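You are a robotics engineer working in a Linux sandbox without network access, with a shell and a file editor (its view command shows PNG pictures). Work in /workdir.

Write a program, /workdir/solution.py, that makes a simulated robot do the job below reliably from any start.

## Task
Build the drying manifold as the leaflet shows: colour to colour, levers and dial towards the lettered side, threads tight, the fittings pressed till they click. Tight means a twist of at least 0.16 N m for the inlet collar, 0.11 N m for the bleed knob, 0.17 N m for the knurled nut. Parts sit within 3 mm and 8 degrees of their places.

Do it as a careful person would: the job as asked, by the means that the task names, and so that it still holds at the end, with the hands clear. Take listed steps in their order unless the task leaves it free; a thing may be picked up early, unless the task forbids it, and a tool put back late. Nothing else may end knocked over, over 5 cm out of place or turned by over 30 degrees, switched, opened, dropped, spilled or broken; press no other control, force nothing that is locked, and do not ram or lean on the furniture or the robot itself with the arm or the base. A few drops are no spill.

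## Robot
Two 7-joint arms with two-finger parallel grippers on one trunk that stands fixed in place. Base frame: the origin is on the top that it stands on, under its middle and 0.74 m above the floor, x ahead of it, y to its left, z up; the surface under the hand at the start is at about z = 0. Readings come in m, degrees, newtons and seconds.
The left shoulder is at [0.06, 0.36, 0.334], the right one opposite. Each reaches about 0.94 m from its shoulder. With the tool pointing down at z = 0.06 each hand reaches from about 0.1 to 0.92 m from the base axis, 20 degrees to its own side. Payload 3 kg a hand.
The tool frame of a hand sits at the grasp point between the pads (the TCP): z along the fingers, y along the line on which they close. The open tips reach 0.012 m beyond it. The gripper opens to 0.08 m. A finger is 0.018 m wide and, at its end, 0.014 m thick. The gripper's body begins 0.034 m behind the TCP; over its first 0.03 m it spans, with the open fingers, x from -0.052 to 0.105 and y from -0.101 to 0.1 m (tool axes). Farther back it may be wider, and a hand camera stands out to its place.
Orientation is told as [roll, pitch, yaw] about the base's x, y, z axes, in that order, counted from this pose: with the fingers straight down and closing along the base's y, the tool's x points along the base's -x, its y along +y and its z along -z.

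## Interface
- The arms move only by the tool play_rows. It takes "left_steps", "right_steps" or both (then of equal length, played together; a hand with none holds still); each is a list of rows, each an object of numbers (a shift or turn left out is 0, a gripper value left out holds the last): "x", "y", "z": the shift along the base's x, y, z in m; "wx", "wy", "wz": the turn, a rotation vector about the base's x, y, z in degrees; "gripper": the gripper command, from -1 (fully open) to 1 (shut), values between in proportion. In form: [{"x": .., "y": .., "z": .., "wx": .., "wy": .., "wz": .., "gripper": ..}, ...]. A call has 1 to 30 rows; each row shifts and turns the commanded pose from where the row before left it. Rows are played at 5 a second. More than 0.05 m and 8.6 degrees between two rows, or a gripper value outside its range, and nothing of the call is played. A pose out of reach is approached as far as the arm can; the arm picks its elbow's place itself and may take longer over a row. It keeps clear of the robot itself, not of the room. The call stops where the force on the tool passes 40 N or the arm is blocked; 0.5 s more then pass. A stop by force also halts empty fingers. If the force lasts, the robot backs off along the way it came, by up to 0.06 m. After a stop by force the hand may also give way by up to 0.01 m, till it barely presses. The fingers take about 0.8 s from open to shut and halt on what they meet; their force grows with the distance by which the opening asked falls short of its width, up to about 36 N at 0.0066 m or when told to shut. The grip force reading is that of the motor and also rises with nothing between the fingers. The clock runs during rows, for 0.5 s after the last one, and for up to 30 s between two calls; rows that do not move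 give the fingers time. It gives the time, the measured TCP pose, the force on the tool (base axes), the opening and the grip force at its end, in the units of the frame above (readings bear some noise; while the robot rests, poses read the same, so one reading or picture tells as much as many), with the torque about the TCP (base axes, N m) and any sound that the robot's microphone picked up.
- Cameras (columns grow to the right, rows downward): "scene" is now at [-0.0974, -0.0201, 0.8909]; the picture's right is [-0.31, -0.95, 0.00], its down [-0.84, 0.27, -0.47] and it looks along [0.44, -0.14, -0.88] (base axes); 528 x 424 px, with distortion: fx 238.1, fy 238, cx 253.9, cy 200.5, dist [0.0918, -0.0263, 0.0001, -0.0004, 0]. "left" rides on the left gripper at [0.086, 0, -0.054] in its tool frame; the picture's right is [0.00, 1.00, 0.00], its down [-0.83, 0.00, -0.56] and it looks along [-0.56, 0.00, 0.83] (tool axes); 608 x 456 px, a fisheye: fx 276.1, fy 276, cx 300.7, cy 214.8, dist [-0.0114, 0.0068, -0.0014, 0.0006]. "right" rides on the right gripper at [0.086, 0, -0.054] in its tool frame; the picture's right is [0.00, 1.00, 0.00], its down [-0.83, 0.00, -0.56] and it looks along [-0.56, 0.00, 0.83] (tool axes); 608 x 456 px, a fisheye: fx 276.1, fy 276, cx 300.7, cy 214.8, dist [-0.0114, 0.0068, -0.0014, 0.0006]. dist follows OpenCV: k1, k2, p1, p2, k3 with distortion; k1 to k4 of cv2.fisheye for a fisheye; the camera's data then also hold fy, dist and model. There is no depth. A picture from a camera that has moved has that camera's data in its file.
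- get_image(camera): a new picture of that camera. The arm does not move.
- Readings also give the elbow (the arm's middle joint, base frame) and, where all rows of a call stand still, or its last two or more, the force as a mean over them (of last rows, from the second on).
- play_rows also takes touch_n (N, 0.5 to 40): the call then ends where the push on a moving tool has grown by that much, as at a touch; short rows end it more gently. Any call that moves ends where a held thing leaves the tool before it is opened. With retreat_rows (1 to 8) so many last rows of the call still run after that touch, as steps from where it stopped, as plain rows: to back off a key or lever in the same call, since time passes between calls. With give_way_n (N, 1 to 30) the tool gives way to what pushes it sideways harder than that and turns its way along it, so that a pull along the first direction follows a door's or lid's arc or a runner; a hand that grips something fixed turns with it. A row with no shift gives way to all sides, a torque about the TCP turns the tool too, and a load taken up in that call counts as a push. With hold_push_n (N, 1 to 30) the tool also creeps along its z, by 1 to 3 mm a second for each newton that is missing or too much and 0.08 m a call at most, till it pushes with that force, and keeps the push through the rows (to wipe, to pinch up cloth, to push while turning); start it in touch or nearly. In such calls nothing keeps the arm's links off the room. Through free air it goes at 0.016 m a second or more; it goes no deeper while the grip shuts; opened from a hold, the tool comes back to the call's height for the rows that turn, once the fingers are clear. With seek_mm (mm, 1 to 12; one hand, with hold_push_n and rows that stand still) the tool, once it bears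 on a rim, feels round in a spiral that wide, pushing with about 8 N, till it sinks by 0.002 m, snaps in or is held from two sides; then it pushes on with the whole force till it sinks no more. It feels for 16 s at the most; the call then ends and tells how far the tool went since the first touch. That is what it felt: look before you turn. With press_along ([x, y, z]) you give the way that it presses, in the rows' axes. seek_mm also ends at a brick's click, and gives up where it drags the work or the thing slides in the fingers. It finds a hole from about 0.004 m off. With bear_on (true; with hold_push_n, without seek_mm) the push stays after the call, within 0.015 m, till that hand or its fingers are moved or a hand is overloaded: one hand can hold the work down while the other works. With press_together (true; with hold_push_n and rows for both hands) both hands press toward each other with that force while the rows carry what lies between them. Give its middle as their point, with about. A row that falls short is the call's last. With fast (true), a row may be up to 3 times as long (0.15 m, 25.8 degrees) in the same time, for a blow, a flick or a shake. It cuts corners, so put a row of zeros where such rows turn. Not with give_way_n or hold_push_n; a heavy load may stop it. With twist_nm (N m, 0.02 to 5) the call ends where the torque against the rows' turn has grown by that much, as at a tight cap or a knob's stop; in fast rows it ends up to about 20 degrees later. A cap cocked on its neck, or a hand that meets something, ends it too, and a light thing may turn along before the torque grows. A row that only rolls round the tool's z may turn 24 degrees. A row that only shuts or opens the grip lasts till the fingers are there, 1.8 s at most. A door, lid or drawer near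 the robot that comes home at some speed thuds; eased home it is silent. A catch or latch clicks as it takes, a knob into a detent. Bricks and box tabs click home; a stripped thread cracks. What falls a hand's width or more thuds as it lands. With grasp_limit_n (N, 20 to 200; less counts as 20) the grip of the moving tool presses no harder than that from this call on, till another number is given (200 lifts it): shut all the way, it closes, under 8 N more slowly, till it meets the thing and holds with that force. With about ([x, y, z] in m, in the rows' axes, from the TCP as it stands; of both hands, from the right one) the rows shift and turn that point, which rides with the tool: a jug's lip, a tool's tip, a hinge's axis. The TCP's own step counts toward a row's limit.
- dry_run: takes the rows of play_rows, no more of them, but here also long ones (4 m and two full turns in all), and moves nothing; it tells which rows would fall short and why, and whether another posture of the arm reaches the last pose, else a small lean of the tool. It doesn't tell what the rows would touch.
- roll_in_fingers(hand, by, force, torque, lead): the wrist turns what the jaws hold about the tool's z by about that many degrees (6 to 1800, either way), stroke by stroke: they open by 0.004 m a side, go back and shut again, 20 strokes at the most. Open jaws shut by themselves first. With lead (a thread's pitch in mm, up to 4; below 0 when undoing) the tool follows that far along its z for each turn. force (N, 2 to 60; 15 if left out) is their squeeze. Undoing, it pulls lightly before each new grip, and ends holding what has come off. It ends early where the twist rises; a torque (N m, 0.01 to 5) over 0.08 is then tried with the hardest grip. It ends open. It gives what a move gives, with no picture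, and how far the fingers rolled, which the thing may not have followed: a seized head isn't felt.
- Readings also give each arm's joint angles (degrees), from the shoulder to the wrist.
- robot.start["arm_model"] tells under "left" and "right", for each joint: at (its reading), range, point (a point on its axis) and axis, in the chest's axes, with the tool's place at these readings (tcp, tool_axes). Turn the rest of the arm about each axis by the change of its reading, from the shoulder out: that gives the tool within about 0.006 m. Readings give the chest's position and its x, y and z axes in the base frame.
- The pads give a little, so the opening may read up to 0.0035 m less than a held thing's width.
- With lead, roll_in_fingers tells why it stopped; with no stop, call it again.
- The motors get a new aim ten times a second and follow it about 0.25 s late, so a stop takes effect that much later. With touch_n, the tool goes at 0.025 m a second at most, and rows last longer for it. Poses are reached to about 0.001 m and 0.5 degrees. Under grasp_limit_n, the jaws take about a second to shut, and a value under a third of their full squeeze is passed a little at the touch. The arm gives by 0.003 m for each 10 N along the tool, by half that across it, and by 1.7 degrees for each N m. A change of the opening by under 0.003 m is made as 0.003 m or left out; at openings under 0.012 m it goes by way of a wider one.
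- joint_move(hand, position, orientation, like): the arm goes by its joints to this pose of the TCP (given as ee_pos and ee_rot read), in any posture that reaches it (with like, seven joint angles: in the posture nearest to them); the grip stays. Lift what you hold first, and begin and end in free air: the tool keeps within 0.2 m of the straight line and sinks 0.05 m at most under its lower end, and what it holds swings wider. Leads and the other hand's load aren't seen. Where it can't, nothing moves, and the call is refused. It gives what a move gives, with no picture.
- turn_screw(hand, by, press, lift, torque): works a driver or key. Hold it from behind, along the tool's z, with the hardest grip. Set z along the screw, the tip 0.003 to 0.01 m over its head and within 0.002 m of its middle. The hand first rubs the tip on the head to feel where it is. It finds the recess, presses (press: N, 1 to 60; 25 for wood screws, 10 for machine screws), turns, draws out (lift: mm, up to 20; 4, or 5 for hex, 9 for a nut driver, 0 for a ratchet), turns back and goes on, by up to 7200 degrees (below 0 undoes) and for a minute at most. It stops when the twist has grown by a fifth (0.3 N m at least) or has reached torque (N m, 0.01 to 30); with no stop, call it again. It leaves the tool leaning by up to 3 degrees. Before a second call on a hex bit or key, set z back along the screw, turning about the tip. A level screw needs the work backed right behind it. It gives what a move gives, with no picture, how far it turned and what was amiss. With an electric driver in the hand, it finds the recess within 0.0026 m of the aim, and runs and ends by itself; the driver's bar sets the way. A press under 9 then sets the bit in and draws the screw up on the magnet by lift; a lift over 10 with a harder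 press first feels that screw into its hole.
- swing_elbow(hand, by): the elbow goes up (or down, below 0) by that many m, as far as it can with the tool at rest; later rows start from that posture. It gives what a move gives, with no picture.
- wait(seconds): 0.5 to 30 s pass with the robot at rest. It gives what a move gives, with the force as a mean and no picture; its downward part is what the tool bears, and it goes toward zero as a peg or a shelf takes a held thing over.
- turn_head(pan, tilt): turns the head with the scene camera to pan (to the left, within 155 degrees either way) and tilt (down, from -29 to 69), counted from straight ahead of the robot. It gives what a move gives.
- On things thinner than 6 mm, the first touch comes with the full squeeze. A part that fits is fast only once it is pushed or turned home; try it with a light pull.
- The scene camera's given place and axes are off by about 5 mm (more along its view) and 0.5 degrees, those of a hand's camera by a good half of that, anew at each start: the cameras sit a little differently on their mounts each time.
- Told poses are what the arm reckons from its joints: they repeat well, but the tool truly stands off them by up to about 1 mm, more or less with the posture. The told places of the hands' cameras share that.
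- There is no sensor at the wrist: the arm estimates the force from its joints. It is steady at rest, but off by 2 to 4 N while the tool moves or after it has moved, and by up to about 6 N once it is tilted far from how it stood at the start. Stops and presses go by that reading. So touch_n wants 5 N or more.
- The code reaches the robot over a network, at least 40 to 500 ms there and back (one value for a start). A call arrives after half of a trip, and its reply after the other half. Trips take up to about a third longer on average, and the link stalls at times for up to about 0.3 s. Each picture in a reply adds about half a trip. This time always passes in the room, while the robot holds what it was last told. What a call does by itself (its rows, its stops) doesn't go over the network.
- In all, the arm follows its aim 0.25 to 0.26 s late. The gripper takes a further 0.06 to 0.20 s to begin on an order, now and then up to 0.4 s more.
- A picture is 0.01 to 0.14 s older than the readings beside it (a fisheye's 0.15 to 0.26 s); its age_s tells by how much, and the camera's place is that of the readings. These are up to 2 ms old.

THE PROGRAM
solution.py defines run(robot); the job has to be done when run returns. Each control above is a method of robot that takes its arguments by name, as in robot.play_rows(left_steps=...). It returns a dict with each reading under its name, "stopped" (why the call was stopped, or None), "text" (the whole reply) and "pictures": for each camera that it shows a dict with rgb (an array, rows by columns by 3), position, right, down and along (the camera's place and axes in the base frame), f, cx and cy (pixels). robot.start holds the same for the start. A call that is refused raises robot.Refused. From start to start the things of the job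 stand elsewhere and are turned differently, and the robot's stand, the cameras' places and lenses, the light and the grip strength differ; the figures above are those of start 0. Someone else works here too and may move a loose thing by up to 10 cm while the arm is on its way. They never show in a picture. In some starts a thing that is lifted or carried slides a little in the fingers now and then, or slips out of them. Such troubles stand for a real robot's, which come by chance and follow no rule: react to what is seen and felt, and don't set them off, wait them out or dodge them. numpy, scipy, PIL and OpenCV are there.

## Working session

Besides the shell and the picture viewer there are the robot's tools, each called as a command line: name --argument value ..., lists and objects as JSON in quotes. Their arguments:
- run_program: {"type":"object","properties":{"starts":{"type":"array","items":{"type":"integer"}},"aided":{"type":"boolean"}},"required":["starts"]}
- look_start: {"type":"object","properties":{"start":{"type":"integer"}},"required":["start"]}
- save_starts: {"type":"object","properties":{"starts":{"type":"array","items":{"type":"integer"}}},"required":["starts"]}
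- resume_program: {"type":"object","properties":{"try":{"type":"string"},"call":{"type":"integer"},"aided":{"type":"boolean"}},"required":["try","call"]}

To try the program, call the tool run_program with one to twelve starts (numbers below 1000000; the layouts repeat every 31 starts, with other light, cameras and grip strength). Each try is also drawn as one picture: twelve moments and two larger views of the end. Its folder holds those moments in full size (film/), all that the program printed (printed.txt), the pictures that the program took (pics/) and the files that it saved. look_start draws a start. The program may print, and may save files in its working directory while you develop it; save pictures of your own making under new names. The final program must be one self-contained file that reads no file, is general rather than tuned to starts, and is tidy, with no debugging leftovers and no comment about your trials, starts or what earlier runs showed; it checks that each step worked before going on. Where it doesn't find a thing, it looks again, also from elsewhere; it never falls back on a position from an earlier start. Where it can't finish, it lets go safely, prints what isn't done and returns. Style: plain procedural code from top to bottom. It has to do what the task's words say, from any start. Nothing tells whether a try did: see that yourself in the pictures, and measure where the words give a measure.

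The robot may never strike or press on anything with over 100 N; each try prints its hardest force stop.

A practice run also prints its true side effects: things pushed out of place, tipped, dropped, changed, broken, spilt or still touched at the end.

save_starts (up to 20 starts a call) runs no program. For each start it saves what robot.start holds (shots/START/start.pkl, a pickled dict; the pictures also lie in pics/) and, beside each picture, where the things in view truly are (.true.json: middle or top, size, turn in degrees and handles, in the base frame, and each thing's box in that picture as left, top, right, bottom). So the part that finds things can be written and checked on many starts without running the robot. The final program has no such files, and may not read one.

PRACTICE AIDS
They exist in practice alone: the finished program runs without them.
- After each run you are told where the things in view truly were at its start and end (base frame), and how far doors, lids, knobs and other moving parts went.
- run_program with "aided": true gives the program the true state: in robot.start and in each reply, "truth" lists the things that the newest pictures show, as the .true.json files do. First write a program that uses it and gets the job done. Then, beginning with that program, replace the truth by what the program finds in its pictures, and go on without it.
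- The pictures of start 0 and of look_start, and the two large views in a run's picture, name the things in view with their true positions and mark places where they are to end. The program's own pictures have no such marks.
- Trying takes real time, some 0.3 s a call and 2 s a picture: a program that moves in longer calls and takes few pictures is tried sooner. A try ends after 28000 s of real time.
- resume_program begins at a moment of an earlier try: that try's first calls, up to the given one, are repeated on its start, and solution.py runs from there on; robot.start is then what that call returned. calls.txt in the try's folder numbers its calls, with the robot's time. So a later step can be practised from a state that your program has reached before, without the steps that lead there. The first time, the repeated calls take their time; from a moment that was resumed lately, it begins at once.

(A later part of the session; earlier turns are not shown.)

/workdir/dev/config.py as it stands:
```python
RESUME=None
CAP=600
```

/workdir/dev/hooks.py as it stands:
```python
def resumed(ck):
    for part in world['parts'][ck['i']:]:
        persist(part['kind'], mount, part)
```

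```bash
cd /workdir && cat dev/parts/70_work.py; cat dev/main.py dev/exp1.py
```

```text
# ---------------------------------------------------------------- handling

def gripping(hand, across):
    return -4 * MM < width(hand) - across < 2 * MM


def carry(hand, goal, onward=()):
    travel(hand, goal, None, onward)
    require(gripping(hand, held_by(hand)['width']), 'it left the fingers')


def pick(hand, part, grip):
    """Takes a resting part, after a last look from just above it, and lifts it."""
    shape, goal = SHAPES[part['kind']], part['pose'] @ grip['pose']
    part['tried'].append((hand, goal))
    park(OTHER[hand])
    travel(hand, backed(goal, 0.05), grip['opening'], [goal])
    views, screens = [photograph(hand)], near(surroundings(part), centre(part), 0.12)
    pose = refine(shape, part['pose'], views, screens, (2 * MM, 2 * MM, 1e-6, 1e-3, 1e-3, 3), (5, 3, 2))
    require(likeness(shape, pose, views, screens)[0] > 0.2, 'it is no longer there')
    goal = pose @ grip['pose']
    move(hand, [backed(goal, 0.035)], touch_n=6)
    require(move(hand, [goal], touch_n=6), 'the fingers met something')
    move(hand, [goal], touch_n=6)
    jaws(hand, 0)
    if not gripping(hand, grip['width']):
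        jaws(hand, grip['opening'])
        raise Setback('the fingers did not close on it')
    hold = inverse(tool(hand)) @ pose
    hold[1, 3] = inverse(grip['pose'])[1, 3]
    part.update(hand=hand, hold=hold, width=grip['width'], last=centre(part), rested=pose, pose=None)
    move(hand, [raised(tool(hand), 0.04)])
    require(gripping(hand, grip['width']), 'it left the fingers')


def release(hand, part):
    """Opens the fingers a little and draws the hand back."""
    pose = tool(hand) @ part['hold']
    jaws(hand, min(part['width'] + 9 * MM, 0.08))
    part.update(hand=None, pose=pose)
    move(hand, [backed(tool(hand), 0.05)])


def put_down(hand, part):
    rotation = shift(-part['rested'][:3, 3]) @ part['rested']
    pose = laydown(hand, part, part['hold'], rotation)
    require(pose is not None, 'no place to put it down')
    goal = pose @ inverse(part['hold'])
    carry(hand, raised(goal, 0.04), [goal])
    move(hand, [raised(goal, -MM)], touch_n=5)
    release(hand, part)


def relocate(part):
    """Moves a part into the open."""
    locate(part)
    if not any_taking(part, surroundings(part)):
        for other in in_the_way(part):
            locate(other)
            shift_aside(other)
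    shift_aside(part)


def shift_aside(part):
    taking = any_taking(part, surroundings(part))
    require(taking, 'no hand can get at it')
    pick(taking[0], part, taking[1])
    put_down(taking[0], part)


def push(part):
    """Pushes a part that no grip reaches towards the open, with the side of the shut fingers."""
    hand, start, step = pushing(part)
    part['tried'].append((hand, start))
    park(OTHER[hand])
    travel(hand, backed(start, 0.05), 0, [start, shift(step) @ start])
    move(hand, [backed(start, 0.03)], touch_n=6)
    require(feel(hand, start), 'the fingers met something')
    move(hand, [shift(step) @ start], touch_n=7)
    moved = tool(hand)[:3, 3] - start[:3, 3]
    move(hand, [shift(-0.1 * step) @ tool(hand), backed(shift(-0.1 * step) @ tool(hand), 0.05)])
    part.update(last=centre(part) + 0.8 * moved, pose=None)


def regard(part, views, give):
    """Corrects the pose of a part in the fingers, which can slide and turn only between their faces."""
    at = tool(part['hand'])
    pose = at @ part['hold']
    hands = [each for hand in HANDS for each in placed(hand_shape(width(hand)), tool(hand))[:2]]
    axes = frame(pose[:3, 3], pose[:3, 2], cross(at[:3, 1], pose[:3, 2]))
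    pose = refine(SHAPES[part['kind']], pose, views, hands, give, (8, 6, 4, 3, 2), axes)
    part['hold'] = inverse(at) @ pose
    return likeness(SHAPES[part['kind']], pose, views, hands)[0]


def hand_over(part):
    """Passes a part that is held by its foot to the other hand, which takes it by its top."""
    giver, taker = part['hand'], OTHER[part['hand']]
    found = meeting(giver, part, part['hold'])
    require(found, 'the hands cannot meet')
    give, grip = found
    carry(giver, give, [backed(give, 0.06)])
    take = give @ part['hold'] @ grip['pose']
    travel(taker, backed(take, 0.12), grip['width'] + 0.012, [take])
    require(move(taker, [backed(take, 0.05)]), 'the hands cannot meet')
    regard(part, [photograph(taker), photograph(giver)], (3 * MM, MM, 3 * MM, 1, 6, 10))
    pose = tool(giver) @ part['hold']
    move(taker, [backed(pose @ grip['pose'], 0.03)])
    require(move(taker, [pose @ grip['pose']], touch_n=8), 'the hands cannot meet')
    move(taker, [pose @ grip['pose']], touch_n=8)
    hold = inverse(tool(taker)) @ pose
    jaws(taker, 0)
    if not gripping(taker, grip['width']):
        jaws(taker, grip['width'] + 0.012)
        move(taker, [backed(take, 0.12)])
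        raise Setback('the other hand did not close on it')
    jaws(giver, part['width'] + 0.012)
    hold[1, 3] = 0
    part.update(hand=taker, hold=hold, width=grip['width'], rested=np.eye(4))
    move(giver, [backed(tool(giver), 0.06)])
    park(giver)


# ---------------------------------------------------------------- mounting

# How far above its seat (mm) each part meets the rim, and how far where it rests once it has gone in.
ENTRIES = {'filter': (24, 0), 'collar': (26, 6), 'eye': (21, 0), 'nut': (17, 8), 'knob': (12, 9)}
PUSH_FIT = (13, 5)
# Each thread's pitch (mm) and the twist (N m) that it is given.
THREADS = {'collar': (2, 0.3), 'nut': (1, 0.3), 'knob': (1.4, 0.25)}


def rise(part):
    """How far the held part's foot is above its seat."""
    return (tool(part['hand']) @ part['hold'])[2, 3] - seat_of(part)[2, 3]


def enter(part):
    """Lowers the held part into its place, feeling for it where it lands on the rim."""
    hand, kind = part['hand'], part['kind']
    rim, rest = np.array(ENTRIES.get(kind, PUSH_FIT)) * MM
    spin = seating(hand, part, part['hold'])
    require(spin is not None, 'its seat is out of reach')
    for reach in (4, 6, 8):
        part['hold'] = squared(kind, part['hold'])
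        goal = seat_of(part) @ turn(UP, spin) @ inverse(part['hold'])
        carry(hand, raised(goal, 0.105 - seat_of(part)[2, 3]), [goal])
        views = [photograph(hand)]
        sight_block(views, surroundings()[len(fixtures()):] + placed(SHAPES[kind], tool(hand) @ part['hold']))
        regard(part, views, (0.3 * MM, 0.1 * MM, 0.5 * MM, 0.1, 0.5, 10))
        part['hold'] = squared(kind, part['hold'])
        goal = seat_of(part) @ turn(UP, spin) @ inverse(part['hold'])
        for height in (0.012, 0.005):
            move(hand, [raised(goal, rim + height)], touch_n=6)
        move(hand, [raised(goal, -2 * MM)], touch_n=6)
        play(hand, still(5), hold_push_n=7)
        if rise(part) > (rim + rest) / 2:
            play(hand, still(10), hold_push_n=8, seek_mm=reach)
        if rise(part) < (rim + rest) / 2:
            return
    raise Setback('it did not go in')


def screw(part):
    """Turns a threaded part in short strokes, which clear its neighbours, till it is tight."""
    hand = part['hand']
    pitch, twist = THREADS[part['kind']]
    shut, wide = ([{'gripper': 1 - (part['width'] + extra * MM) / 0.04}] for extra in (-3, 6))
    forth, back = [{'wz': -20.0}] * 4, [{'wz': 20.0}] * 4
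    stroke = wide + back + [{'z': -pitch * MM * 80 / 360}] + shut + forth
    neutral = tool(hand)
    play(hand, forth[:2])
    for _ in range(20):
        if play(hand, stroke * 2, twist_nm=twist)['stopped']:
            play(hand, wide + rows_along(tool(hand), [frame(tool(hand)[:3, 3], -UP, neutral[:3, 0]) @ turn(UP, -40)]))
            if command('roll_in_fingers', hand=hand, by=60, force=20, torque=twist, lead=pitch)['stopped']:
                return
            play(hand, rows_along(tool(hand), [frame(tool(hand)[:3, 3], -UP, neutral[:3, 0]) @ turn(UP, 40)]))
    raise Setback('it did not get tight')


def mount(part):
    locate(part)
    chosen = plan(part)
    if not chosen:
        relocate(part)
        locate(part)
        chosen = plan(part)
    require(chosen, 'no hand can get at it')
    pick(chosen[0], part, chosen[1])
    if not straight(chosen[1]):
        hand_over(part)
    enter(part)
    hand = part['hand']
    if part['kind'] in THREADS:
        screw(part)
    elif part['kind'] not in ENTRIES:
        play(hand, still(10), hold_push_n=28)
    release(hand, part)
    part.update(pose=seat_of(part), mounted=True)


def recover():
    """After a setback: puts down what a hand still holds and takes the hands away."""
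    for hand in HANDS:
        part = held_by(hand)
        if part and not gripping(hand, part['width']):
            part.update(hand=None, last=tool(hand)[:3, 3] * (1, 1, 0) + UP * 0.02)
    for hand in sorted(HANDS, key=lambda hand: held_by(hand) is not None):
        if held_by(hand):
            put_down(hand, held_by(hand))
        else:
            move(hand, [backed(tool(hand), 0.03)])
        park(hand)


def persist(name, action, *arguments):
    """Tries a step till it works, a few times at most, and tells whether it did."""
    for _ in range(4):
        try:
            action(*arguments)
            return True
        except (Setback, state['robot'].Refused) as trouble:
            print(f'{name}: {trouble}')
        try:
            recover()
        except (Setback, state['robot'].Refused) as trouble:
            print(f'{name}: {trouble}')
    return False


def kit():
    """The parts in the leaflet's order, each with its seat in the block's frame; x points to the lettered side."""
    steps = [('filter', BACK_ROW, BORE, -16), ('collar', BACK_ROW, BORE, 0), ('eye', BACK_ROW, np.mean(STUDS), 0)]
    steps += [('nut', BACK_ROW, y, 4) for y in STUDS]
    steps += [('knob', BACK_ROW, KNOB_HOLE, -12), ('gauge', BACK_ROW, GAUGE_HOLE, -13)]
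    steps += [('stopper', PORT_ROW, y, -13) for colour, y in PORTS if colour == 'black']
    steps += [(f'{colour} {name}', PORT_ROW, y, z) for name, z in (('valve', -13), ('tail', 22))
              for colour, y in PORTS if colour != 'black']
    return [dict(kind=kind, seat=shift(np.array(place) * MM) @ turn(UP, 180), pose=None, last=None, hand=None,
                 mounted=False, tried=[]) for kind, *place in steps]


def run(robot):
    state.update(robot=robot, reading=robot.start)
    read_arms(robot.start)
    world['parts'] = kit()
    if persist('survey', survey):
        for part in world['parts']:
            if part['pose'] is not None and not in_its_turn(part, part['pose'], easy_to_take):
                persist(part['kind'], relocate, part)
        for part in world['parts']:
            persist(part['kind'], mount, part)
    recover()
    print('Not done:', [part['kind'] for part in world['parts'] if not part['mounted']])


# ======== development wrapper
import pickle, time, os, sys
exec(open('/workdir/dev/config.py').read())
np.set_printoptions(suppress=True, linewidth=200, precision=1)
LOG = open('log.txt', 'w', buffering=1); T0 = time.time(); D = dict(n=0, pics=0, truth=[], part=None)
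NAMES = {'filter': 'pleated filter', 'collar': 'inlet collar', 'eye': 'hanging eye', 'nut': 'knurled nut', 'knob': 'bleed knob', 'gauge': 'pressure gauge', 'stopper': 'blanking stopper'}
def log(*a): print(*a, file=LOG)
_print = print
def print(*a, **k):
    _print(*a, **k)
    if 'file' not in k: log('!!', *a)
class Proxy:
    def __init__(s, r): s.r = r; s.start = r.start; s.Refused = r.Refused
    def __getattr__(s, name):
        def call(**k):
            if time.time() - T0 > CAP: log('CAP'); raise SystemExit
            r = getattr(s.r, name)(**k); D['n'] += 1
            if name == 'get_image': D['truth'] = r.get('truth', []); D['pics'] += 1
            special = {a: b for a, b in k.items() if a not in ('left_steps', 'right_steps', 'touch_n', 'camera')}
            if name == 'dry_run':
                if 'every row is in reach' not in r: log('   dry_run:', r['text'][:150].replace('\n', ' '))
            elif r.get('stopped') or special or r.get('heard'):
                h = k.get('hand') or ('left' if 'left_steps' in k else 'right')
                extra = {a: b for a, b in r.items() if not a.startswith(('left_', 'right_', 'chest', 'head')) and a not in ('t', 'text', 'pictures', 'truth', 'stops so far') and 'joints allow' not in a and not a.startswith('row ') and b is not None}
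                log(f"   #{D['n']} {name} {h[0]} {special or ''} {extra} p{np.array(r[h + '_ee_pos']) * 1000} f{r[h + '_ft_force']} m{r[h + '_moment'][2]} w{r[h + '_width'] * 1000:.1f}")
            return r
        return call
def versus(part):
    n = NAMES.get(part['kind'], part['kind'].replace('tail', 'hose tail'))
    pose = tool(part['hand']) @ part['hold'] if part['hand'] else part['pose']
    ts = [t for t in D['truth'] if t['name'] == n]
    if pose is None: return f'nopose true {[t["centre"] for t in ts]}'
    c = apply(pose, middle_of(SHAPES[part['kind']])); out = f"at {c * 1000} tilt {angle_between(pose[:3, 2], UP):.0f}"
    if not ts: return out
    t = min(ts, key=lambda t: length(c - t['centre']))
    out += f" err {(c - t['centre']) * 1000} true tilt {t['tilt']}"
    if family(part['kind']) in FLATS and t['tilt'] < 20: out += f" yaw {heading(pose[:3, 0]):.0f} true {(t['yaw'] + 90) % 360 - 180}"
    return out
def wrap(name, before=None, after=None):
    f = globals()[name]
    def g(*a, **k):
        if before: before(*a)
        r = f(*a, **k)
        if after: after(r, *a)
        return r
    globals()[name] = g
def checkpoint(tag, part):
    i = [p is part for p in world['parts']].index(True)
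    log(f"== {tag} {i} {part['kind']} call {D['n']} t {state['reading']['t']:.0f} real {time.time() - T0:.0f}")
    pickle.dump(dict(world=world, cameras=cameras, arms=arms, n=D['n'], i=i, tag=tag), open(f"ck_{D['n']}.pkl", 'wb'))
wrap('mount', lambda p: checkpoint('mount', p))
wrap('relocate', lambda p: checkpoint('relocate', p))
wrap('confirm', None, lambda r, p, v: log(f" confirm pic{D['pics']} n{len(v)} {p.get('score', 0):.2f}", versus(p)))
wrap('pick', lambda h, p, g: log(f" pick {p['kind']} {h} {g['end']} w{g['width'] * 1000:.0f} o{g['opening'] * 1000:.0f} cost {g['cost']:.1f} lean {angle_between((p['pose'] @ g['pose'])[:3, 2], -UP):.0f}"),
     lambda r, h, p, g: log(f"  picked pic{D['pics']} w{width(h) * 1000:.1f}"))
wrap('regard', lambda p, v, g: log('  regard before', versus(p)), lambda r, p, v, g: log(f"  regard after pic{D['pics']} {r:.2f}", versus(p)))
wrap('hand_over', None, lambda r, p: log(f"  handed w{width(p['hand']) * 1000:.1f}"))
wrap('enter', None, lambda r, p: log(f"  entered rise {rise(p) * 1000:.1f}"))
wrap('release', lambda h, p: log(f"  release rise {rise(p) * 1000:.1f}"))
wrap('sight_block', None, lambda r, v, s: log('  block', world['block'][:2, 3] * 1000, f"{heading(world['block'][:3, 0]):.1f}", [(t['centre'], t['yaw']) for t in D['truth'] if t['name'] == 'manifold block']))
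exec(open('/workdir/dev/hooks.py').read())
_run = run
def run(robot):
    robot = Proxy(robot)
    try:
        if RESUME:
            ck = pickle.load(open(RESUME, 'rb')); world.update(ck['world']); cameras.update(ck['cameras']); arms.update(ck['arms'])
            state.update(robot=robot, reading=robot.wait(seconds=0.5)); D['n'] = ck['n'] + 1
            resumed(ck)
        else:
            _run(robot)
    finally:
        log(f"== end call {D['n']} t {state['reading']['t']:.0f} real {time.time() - T0:.0f}")
exec(open('/workdir/dev/main.py').read().split("_run = run")[0])
def which(start):
    for k in range(31):
        s = pickle.load(open(f'/workdir/shots/{k}/start.pkl', 'rb'))
        if np.allclose(s['left_ee_pos'], start['left_ee_pos'], atol=3e-4) and np.allclose(s['right_ee_pos'], start['right_ee_pos'], atol=3e-4): return k
def from_cache(k):
    c = pickle.load(open(f'/workdir/dev/cache/{k}.pkl', 'rb')); cameras.update(c['cameras'])
    w = pickle.load(open(f'/workdir/dev/cache/w{k}.pkl', 'rb')); world.update(w); world['parts'] = kit()
    for p, o in zip(world['parts'], w['parts']): p['pose'] = o['pose']
def run(robot):
    robot = Proxy(robot); k = which(robot.start); log('layout', k)
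    state.update(robot=robot, reading=robot.start); read_arms(robot.start); world['parts'] = kit()
    for hand in HANDS:
        move(hand, [raised(tool(hand), max(0, 0.33 - tool(hand)[2, 3]))]); park(hand)
    log('parked', joints('left'), joints('right'))
    from_cache(k)
    P = world['parts']
    if k in (9, 13):
        for i in ((2, 3, 5) if k == 9 else (0, 1, 2, 3)): persist(P[i]['kind'], mount, P[i])
        log('== end', time.time() - T0, state['reading']['t'])
    elif k in (1, 2, 4):
        rng = np.random.default_rng(k); out = []
        while time.time() - T0 < 400:
            hand = HANDS[len(out) % 2]; s = 1 if hand == 'left' else -1
            pos = [rng.uniform(0.08, 0.4), s * rng.uniform(-0.5, 0.5), 0.02]
            goal = tool_down(pos, rng.uniform(0, 360), rng.choice([0, 0, 0, 15, -15, 30, -30, 45, -45]))
            path = route(hand, backed(goal, 0.05), [goal])
            if path:
                path = path + [goal]
                r = robot.r.dry_run(**{hand + '_steps': [row_of(*gap(a, b)) for a, b in zip([tool(hand)] + path, path)]})
                out.append((hand, path, r['text']))
        pickle.dump(dict(out=out, start=robot.start, reading=state['reading']), open('reach.pkl', 'wb'))
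    else:
        names = {0: ['green valve'], 3: ['stopper'], 6: ['stopper', 'yellow tail'], 19: ['red tail', 'green tail'], 20: ['blue tail'], 29: ['blue valve'], 17: ['blue valve', 'stopper']}[k]
        for n in names:
            p = max((q for q in P if q['kind'] == n), key=lambda q: centre(q)[0])
            for _ in range(3):
                if time.time() - T0 > 450: break
                try:
                    locate(p); t = any_taking(p, surroundings(p)); log(n, 'taking', t and t[1]['cost'])
                    if t and t[1]['cost'] < 6: break
                    h, s, st = dragging(p); log('drag', h, s[:3, 3] * 1000, 'yaw', heading(s[:3, 0]), 'lean', angle_between(s[:3, 2], -UP), 'step', st * 1000)
                    drag(p); park(h)
                except Setback as e: log('!!', e)
```

```bash
cd /workdir; cat dev/lib.py dev/t_plan.py dev/hooks.py dev/lg.py dev/ed.py; ls runs | tail -5; ls
```

```text
import glob, pickle, sys, os, re, time
for _f in sorted(glob.glob('/workdir/dev/parts/*.py')):
    exec(compile(open(_f).read(), _f, 'exec'))
def surveys():
    out = {}
    for f in sorted(glob.glob('/workdir/runs/*/survey.pkl')):
        if '/010_' in f: continue
        out[int(re.search(r'start(\d+)', f).group(1))] = f
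    return dict(sorted(out.items()))
def load(p): return pickle.load(open(p, 'rb'))
def save(p, im): cv2.imwrite(p, np.ascontiguousarray(im[..., ::-1]) if im.ndim == 3 else im)
def tile(ims, cols):
    h = max(i.shape[0] for i in ims); w = max(i.shape[1] for i in ims)
    out = np.zeros((h * ((len(ims) + cols - 1) // cols), w * cols, 3), np.uint8)
    for k, i in enumerate(ims):
        out[(k // cols) * h:(k // cols) * h + i.shape[0], (k % cols) * w:(k % cols) * w + i.shape[1]] = i if i.ndim == 3 else i[..., None]
    return out
def crop(view, centre, half, zoom, image=None):
    c = project(view, np.array(centre, float))
    M = np.array([[zoom, 0, (half - c[0]) * zoom], [0, zoom, (half - c[1]) * zoom]])
    return cv2.warpAffine(view['rgb'] if image is None else image, M, (int(2 * half * zoom),) * 2, flags=cv2.INTER_CUBIC), M
def label(im, text):
    cv2.putText(im, text, (2, 11), 0, 0.4, (0, 0, 0), 3); cv2.putText(im, text, (2, 11), 0, 0.4, (255, 255, 0), 1); return im
def draw(im, M, view, shape, pose, colour=(0, 255, 0), screens=()):
    _, px, n, p, _ = marks(shape, pose, view, screens, size_of(shape) / 25)
    for q in px @ M[:, :2].T + M[:, 2]: cv2.circle(im, tuple(np.int32(q * 16)), 10, colour, -1, cv2.LINE_AA, 4)
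    return im
def fresh(d):
    for c in cameras.values(): c['mount'] = np.zeros(6); c['gains'] = np.ones(3, np.float32)
    world.update(cloths=[], parts=[])
    for v in d['views']:
        if 'hand' not in v: v['hand'] = placed(hand_shape(v['opening'])[:3], v['tool']) if v['camera'] in HANDS else []
        develop(v)
    state['reading'] = d['start']; read_arms(d['start'])
np.set_printoptions(suppress=True, linewidth=200, precision=2)
def cached(k):
    d = load(surveys()[k]); fresh(d); c = load(f'/workdir/dev/cache/{k}.pkl')
    cameras.update(c['cameras']); world.update(block=c['block'], board=c['board'])
    for v in d['views']: develop(v)
    return d
KINDS = ['filter', 'collar', 'eye', 'nut', 'nut', 'knob', 'gauge', 'stopper', 'stopper'] + [c + ' valve' for c in COLOURS] + [c + ' tail' for c in COLOURS]
NAMES = {'filter': 'pleated filter', 'collar': 'inlet collar', 'eye': 'hanging eye', 'nut': 'knurled nut', 'knob': 'bleed knob', 'gauge': 'pressure gauge', 'stopper': 'blanking stopper'}
def true_of(part, truth):
    n = NAMES.get(part['kind'], part['kind'].replace('tail', 'hose tail'))
    ts = [t for t in truth if t['name'] == n]
    if not ts: return None
    return ts[0] if part['pose'] is None else min(ts, key=lambda t: np.linalg.norm(centre(part) - t['centre']))
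exec(open('/workdir/dev/lib.py').read())
from multiprocessing import Pool
class Fake:
    Refused=KeyError
    def dry_run(self,**k): return {'every row is in reach':1}
def put(hand,pose):
    q=solve_arm(hand,pose,PARKED)
    r=state['reading']; r[hand+'_ee_pos']=pose[:3,3]; r[hand+'_ee_rot']=Rotation.from_matrix((pose@inverse(FINGERS_DOWN))[:3,:3]).as_euler('xyz',degrees=True); r[hand+'_joint angles']=q
def setup(k):
    d=load(surveys()[k]); state.update(reading=d['start'],robot=Fake()); read_arms(d['start'])
    w=load(f'/workdir/dev/cache/w{k}.pkl'); world.update(w); world['parts']=kit()
    for p,o in zip(world['parts'],w['parts']): p['pose']=o['pose']
    for h,s in (('left',1),('right',-1)): put(h,tool_down([0.33,0.68*s,0.33],30*s))
def desc(p,c):
    g=c[1]; return f"{c[0][0]}{g['end'][0]}{angle_between((p['pose']@g['pose'])[:3,2],-UP):.0f}/{(g['opening']-g['width'])*1000:.0f}"
def topview(p,half=.11,cell=.0011):
    c=centre(p); g=level_grid(c,half,half,cell); h=heights(surroundings(p),g); m=heights(body(p),g)>0
    im=cv2.applyColorMap(np.uint8(np.clip(h*2500,0,255)),cv2.COLORMAP_JET)[...,::-1].copy(); im[m]=255
    return np.ascontiguousarray(im[::-1,::-1])
def one(k):
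    setup(k); t0=time.time(); out=[f'{k}:']; ims=[]; name=lambda p:''.join(w[:3] for w in p['kind'].split())
    def reloc(o,deep=True):
        c=any_taking(o,surroundings(o))
        if not c and deep:
            for b in in_the_way(o): out.append('b'); reloc(b,False)
            c=any_taking(o,surroundings(o))
        if not c: out.append(f'**{name(o)} STUCK**'); ims.append(label(topview(o),f"{k} {name(o)} {centre(o)[:2]}")); return
        out.append(f"[{name(o)} {c[0][0]}{c[1]['end'][0]}{c[1]['cost']:.0f}]")
        pose=laydown(c[0],o,inverse(c[1]['pose']),shift(-o['pose'][:3,3])@o['pose'])
        if pose is None: out.append('NOPLACE')
        else: o['pose']=pose
    for p in world['parts']:
        if p['pose'] is not None and not in_its_turn(p,p['pose'],easy_to_take): reloc(p)
    out.append('|')
    for p in world['parts']:
        if p['pose'] is not None and not plan(p):
            reloc(p)
            if not plan(p): out.append(f'**{name(p)} NONE**')
        p.update(pose=seat_of(p),mounted=True)
    print(*out,f'{time.time()-t0:.0f}s',flush=True)
    return ims
if __name__=='__main__':
    R=sum(Pool(2).map(one,[int(a) for a in sys.argv[1:]] or list(surveys()),1),[])
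    if R: save('/tmp/a.png',tile(R[:40],8))
def resumed(ck):
    for part in world['parts'][ck['i']:]:
        persist(part['kind'], mount, part)
import sys,re
out=[];dr=0
for l in open(sys.argv[1]):
    l=l.rstrip()
    if 'dry_run' in l: dr+=1; continue
    if dr: out.append(f'   ({dr} dry)'); dr=0
    l=re.sub(r",? ?\"(left|right) joints allow a turn about the tool's z of\": (\[[^\]]*\]|'[^']*'|\"[^\"]*\")",'',l)
    l=re.sub(r"; the commanded pose[^'\"]*(row's line[^'\"]*)?",'',l)
    l=l.replace("the force on the tool changed by as much as was asked","touch").replace("it sank and bears again, or is held from two sides","sank").replace("stopped in row","row").replace("'stopped': ","").replace('play_rows','pr').replace(" hand)",")")
    l=re.sub(r"'s line, as far along as the tool got",'',l); l=re.sub(r", 'row \d+ \((left|right)\)': [\"'][^\"']*[\"']",'',l); l=re.sub(r", 'stops so far': '[^']*'",'',l); out.append(l)
print('\n'.join(out))
P='/workdir/dev/parts/'
def sub(path, a, b, new):
    path=path if path.startswith('/') else P+path
    s=open(path).read(); i=s.index(a); j=s.index(b,i+1) if b else len(s)
    open(path,'w').write(s[:i]+new+s[j:])
def rep(path, a, b, n=1):
    path=path if path.startswith('/') else P+path
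    s=open(path).read(); assert s.count(a)>=1, 'not found: '+a[:60]
    assert n!=1 or s.count(a)==1, 'ambiguous: '+a[:60]
    open(path,'w').write(s.replace(a,b))
015_start29
015_start3
015_start4
015_start6
015_start9
dev
pics
runs
shots
solution.py
start0
tab.py
tab2.py
```

View /workdir/start0/pics/000_scene.png

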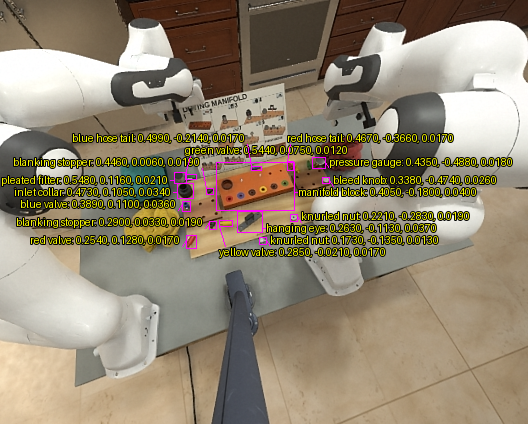

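```bash
cd /workdir && python dev/lg.py runs/015_start9/log.txt | cut -c1-260 | head -60; ls runs | grep 014; python dev/lg.py runs/014_start9/log.txt 2>/dev/null | grep -A14 "mount 9 " | cut -c1-240
```

```text
layout 9
parked [-13.8 -26.8 -33.6 141.8 -16.4  62.   -6.8] [-31.4 -23.3 -17.4 142.2  -7.7  60.3 -13.5]
== mount 2 eye call 4 t 10 real 4
 confirm pic2 n2 0.78 at [ 270.3 -159.3   37. ] tilt 0 err [ 0.3  0.7 -0. ] true tilt 0 yaw 148 true -32.0
 pick eye left top w16 o30 cost 0.0 lean 0
  picked pic3 w15.6
  block [ 405.6 -179.2] -0.1 [([0.405, -0.18, 0.04], -90.0)]
  regard before at [ 432.3 -172.5  133.1] tilt 0 err [0.3 0.5 0.1] true tilt 1 yaw -180 true 0.0
  regard after pic4 0.55 at [ 432.3 -172.7  133.2] tilt 0 err [0.3 0.3 0.2] true tilt 1 yaw 180 true 0.0
   #25 pr l  {"row 2 (left): touch"} p[ 433.6 -171.   100.9] f[-1.7, -0.7, 0.8] w15.6
   #26 pr l {'hold_push_n': 7} {} p[ 433.7 -171.8  100.8] f[-3.2, 0.9, 7.7] w15.6
  entered rise -0.2
  release rise -0.2
== mount 3 nut call 28 t 57 real 42
   (6 dry)
 confirm pic6 n2 0.75 at [ 141.8 -194.8    9.6] tilt 0 err [ 0.8  1.2 -0.4] true tilt 0
   (20 dry)
== relocate 3 nut call 60 t 68 real 63
   (6 dry)
 confirm pic8 n2 0.75 at [ 141.7 -194.5    9.6] tilt 0 err [ 0.7  1.5 -0.4] true tilt 0
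   (34 dry)
 pick nut left top w25 o39 cost 1.3 lean 15
!! nut: the fingers met something
== mount 3 nut call 117 t 117 real 98
   (4 dry)
 confirm pic11 n2 0.76 at [ 141.9 -194.5    9.6] tilt 0 err [ 0.9  1.5 -0.4] true tilt 0
   (20 dry)
== relocate 3 nut call 148 t 132 real 117
   (5 dry)
 confirm pic13 n2 0.75 at [ 141.9 -194.8    9.6] tilt 0 err [ 0.9  1.2 -0.4] true tilt 0
   (32 dry)
 pick nut left top w25 o39 cost 1.3 lean 15
  picked pic14 w24.1
   (5 dry)
   #210 pr l  {"row 3 (left): touch"} p[234.9   0.   33.5] f[-0.7, 1.3, 2.5] w24.1
  release rise -43.9
   (11 dry)
 confirm pic16 n2 0.74 at [233.9  -0.2  18.6] tilt 0 err [-0.1 -0.2 -0.4] true tilt 0
   (3 dry)
 pick nut left top w25 o39 cost 0.0 lean 0
  picked pic17 w24.1
  block [ 405.7 -179.6] 0.1 [([0.405, -0.18, 0.04], -90.0)]
  regard before at [ 433.7 -129.5  114.3] tilt 0 err [-0.3  1.5  0.3] true tilt 0
  regard after pic18 0.72 at [ 433.7 -129.6  114.6] tilt 0 err [-0.3  1.4  0.6] true tilt 0
   #249 pr l  {"row 1 (left): touch"} p[ 433.3 -128.9   82.7] f[-1.9, 0.2, 3.1] w24.1
   #250 pr l {'hold_push_n': 7} {} p[ 433.3 -129.    82.7] f[-4.7, 4.8, 6.6] w24.1
  entered rise 8.0
   #252 pr l {'twist_nm': 0.3} {} p[ 433.4 -130.    81.2] f[-3.3, -1.9, 0.5] w24.1
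   #253 pr l {'twist_nm': 0.3} {} p[ 433.4 -130.    80.8] f[-2.4, -4.3, 0.2] w23.8
   #254 pr l {'twist_nm': 0.3} {} p[ 433.3 -129.9   80.3] f[-1.6, -0.5, 0.5] w24.5
   #255 pr l {'twist_nm': 0.3} {} p[ 433.2 -130.2   79.9] f[-2.5, -3.4, 0.1] w24.5
   #256 pr l {'twist_nm': 0.3} {} p[ 433.5 -129.9   79.5] f[-1.6, -0.7, 0.1] w24.5
   #257 pr l {'twist_nm': 0.3} {} p[ 433.5 -129.8   78.8] f[-0.9, 0.0, 0.2] w24.1
   #258 pr l {'twist_nm': 0.3} {} p[ 433.5 -129.9   78.7] f[-1.1, -1.1, -0.4] w24.1
   #259 pr l {'twist_nm': 0.3} {} p[ 433.5 -129.9   78.1] f[-0.7, -0.2, -0.7] w24.5
   #260 pr l {'twist_nm': 0.3} {} p[ 433.5 -129.7   77.4] f[-0.9, -0.9, 0.7] w23.8
   #261 pr l {'twist_nm': 0.3} {} p[ 433.7 -129.8   78.2] f[-2.6, 0.2, 3.8] w23.8
   #262 pr l {'twist_nm': 0.3} {} p[ 433.4 -129.7   76.7] f[-0.7, -0.8, -0.1] w24.5
   #263 pr l {'twist_nm': 0.3} {} p[ 433.2 -129.8   75.8] f[-0.8, -4.5, -2.9] w24.5
   #264 pr l {'twist_nm': 0.3} {} p[ 433.6 -129.8   76.6] f[-0.6, -0.8, 0.6] w23.8
014_start13
014_start22
014_start9
== mount 9 red valve call 678 t 1994 real 2081
 confirm pic67 n2 0.68 at [278.1 -75.9  17.5] tilt 90 err [1.1 1.1 0.5] true tilt 90
 pick red valve left foot w12 o26 cost 0.0 lean 0
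  picked pic68 w10.5
  regard before at [383.9 -19.2 231.7] tilt 45 err [-0.1 -0.2  0.7] true tilt 45
  regard after pic70 0.43 at [383.7 -17.8 231.1] tilt 48 err [-0.3  1.2  0.1] true tilt 45
  handed w19.4
  block [ 403.6 -169.8] 0.2 [([0.403, -0.169, 0.04], -90.0)]
  regard before at [361.3 -49.4 129.5] tilt 0 err [-0.7 -0.4 -0.5] true tilt 1 yaw -180 true -176.0
  regard after pic71 0.41 at [361.3 -49.4 129.2] tilt 0 err [-0.7 -0.4 -0.8] true tilt 1 yaw -176 true -176.0
   #712 pr r  {"row 1 (right): touch"} p[364.6 -50.4  87.6] f[-0.6, 0.9, 1.4] w19.4
   #713 pr r {'hold_push_n': 8, 'seek_mm': 4} {'row 10 (right): sank', 'the right tool went since the first touch': [-0.0006, 0.0001, -0.0051]} p[364.3 -50.1  81.5] f[0.7, 0.6, 1.2] w19.4
  entered rise 3.9
   #714 pr r {'hold_push_n': 28} {, 'heard': 'snap'} p[364.3 -49.7  76.7] f[-5.4, -3.1, 25.7] w19.4
  release rise -0.9
```

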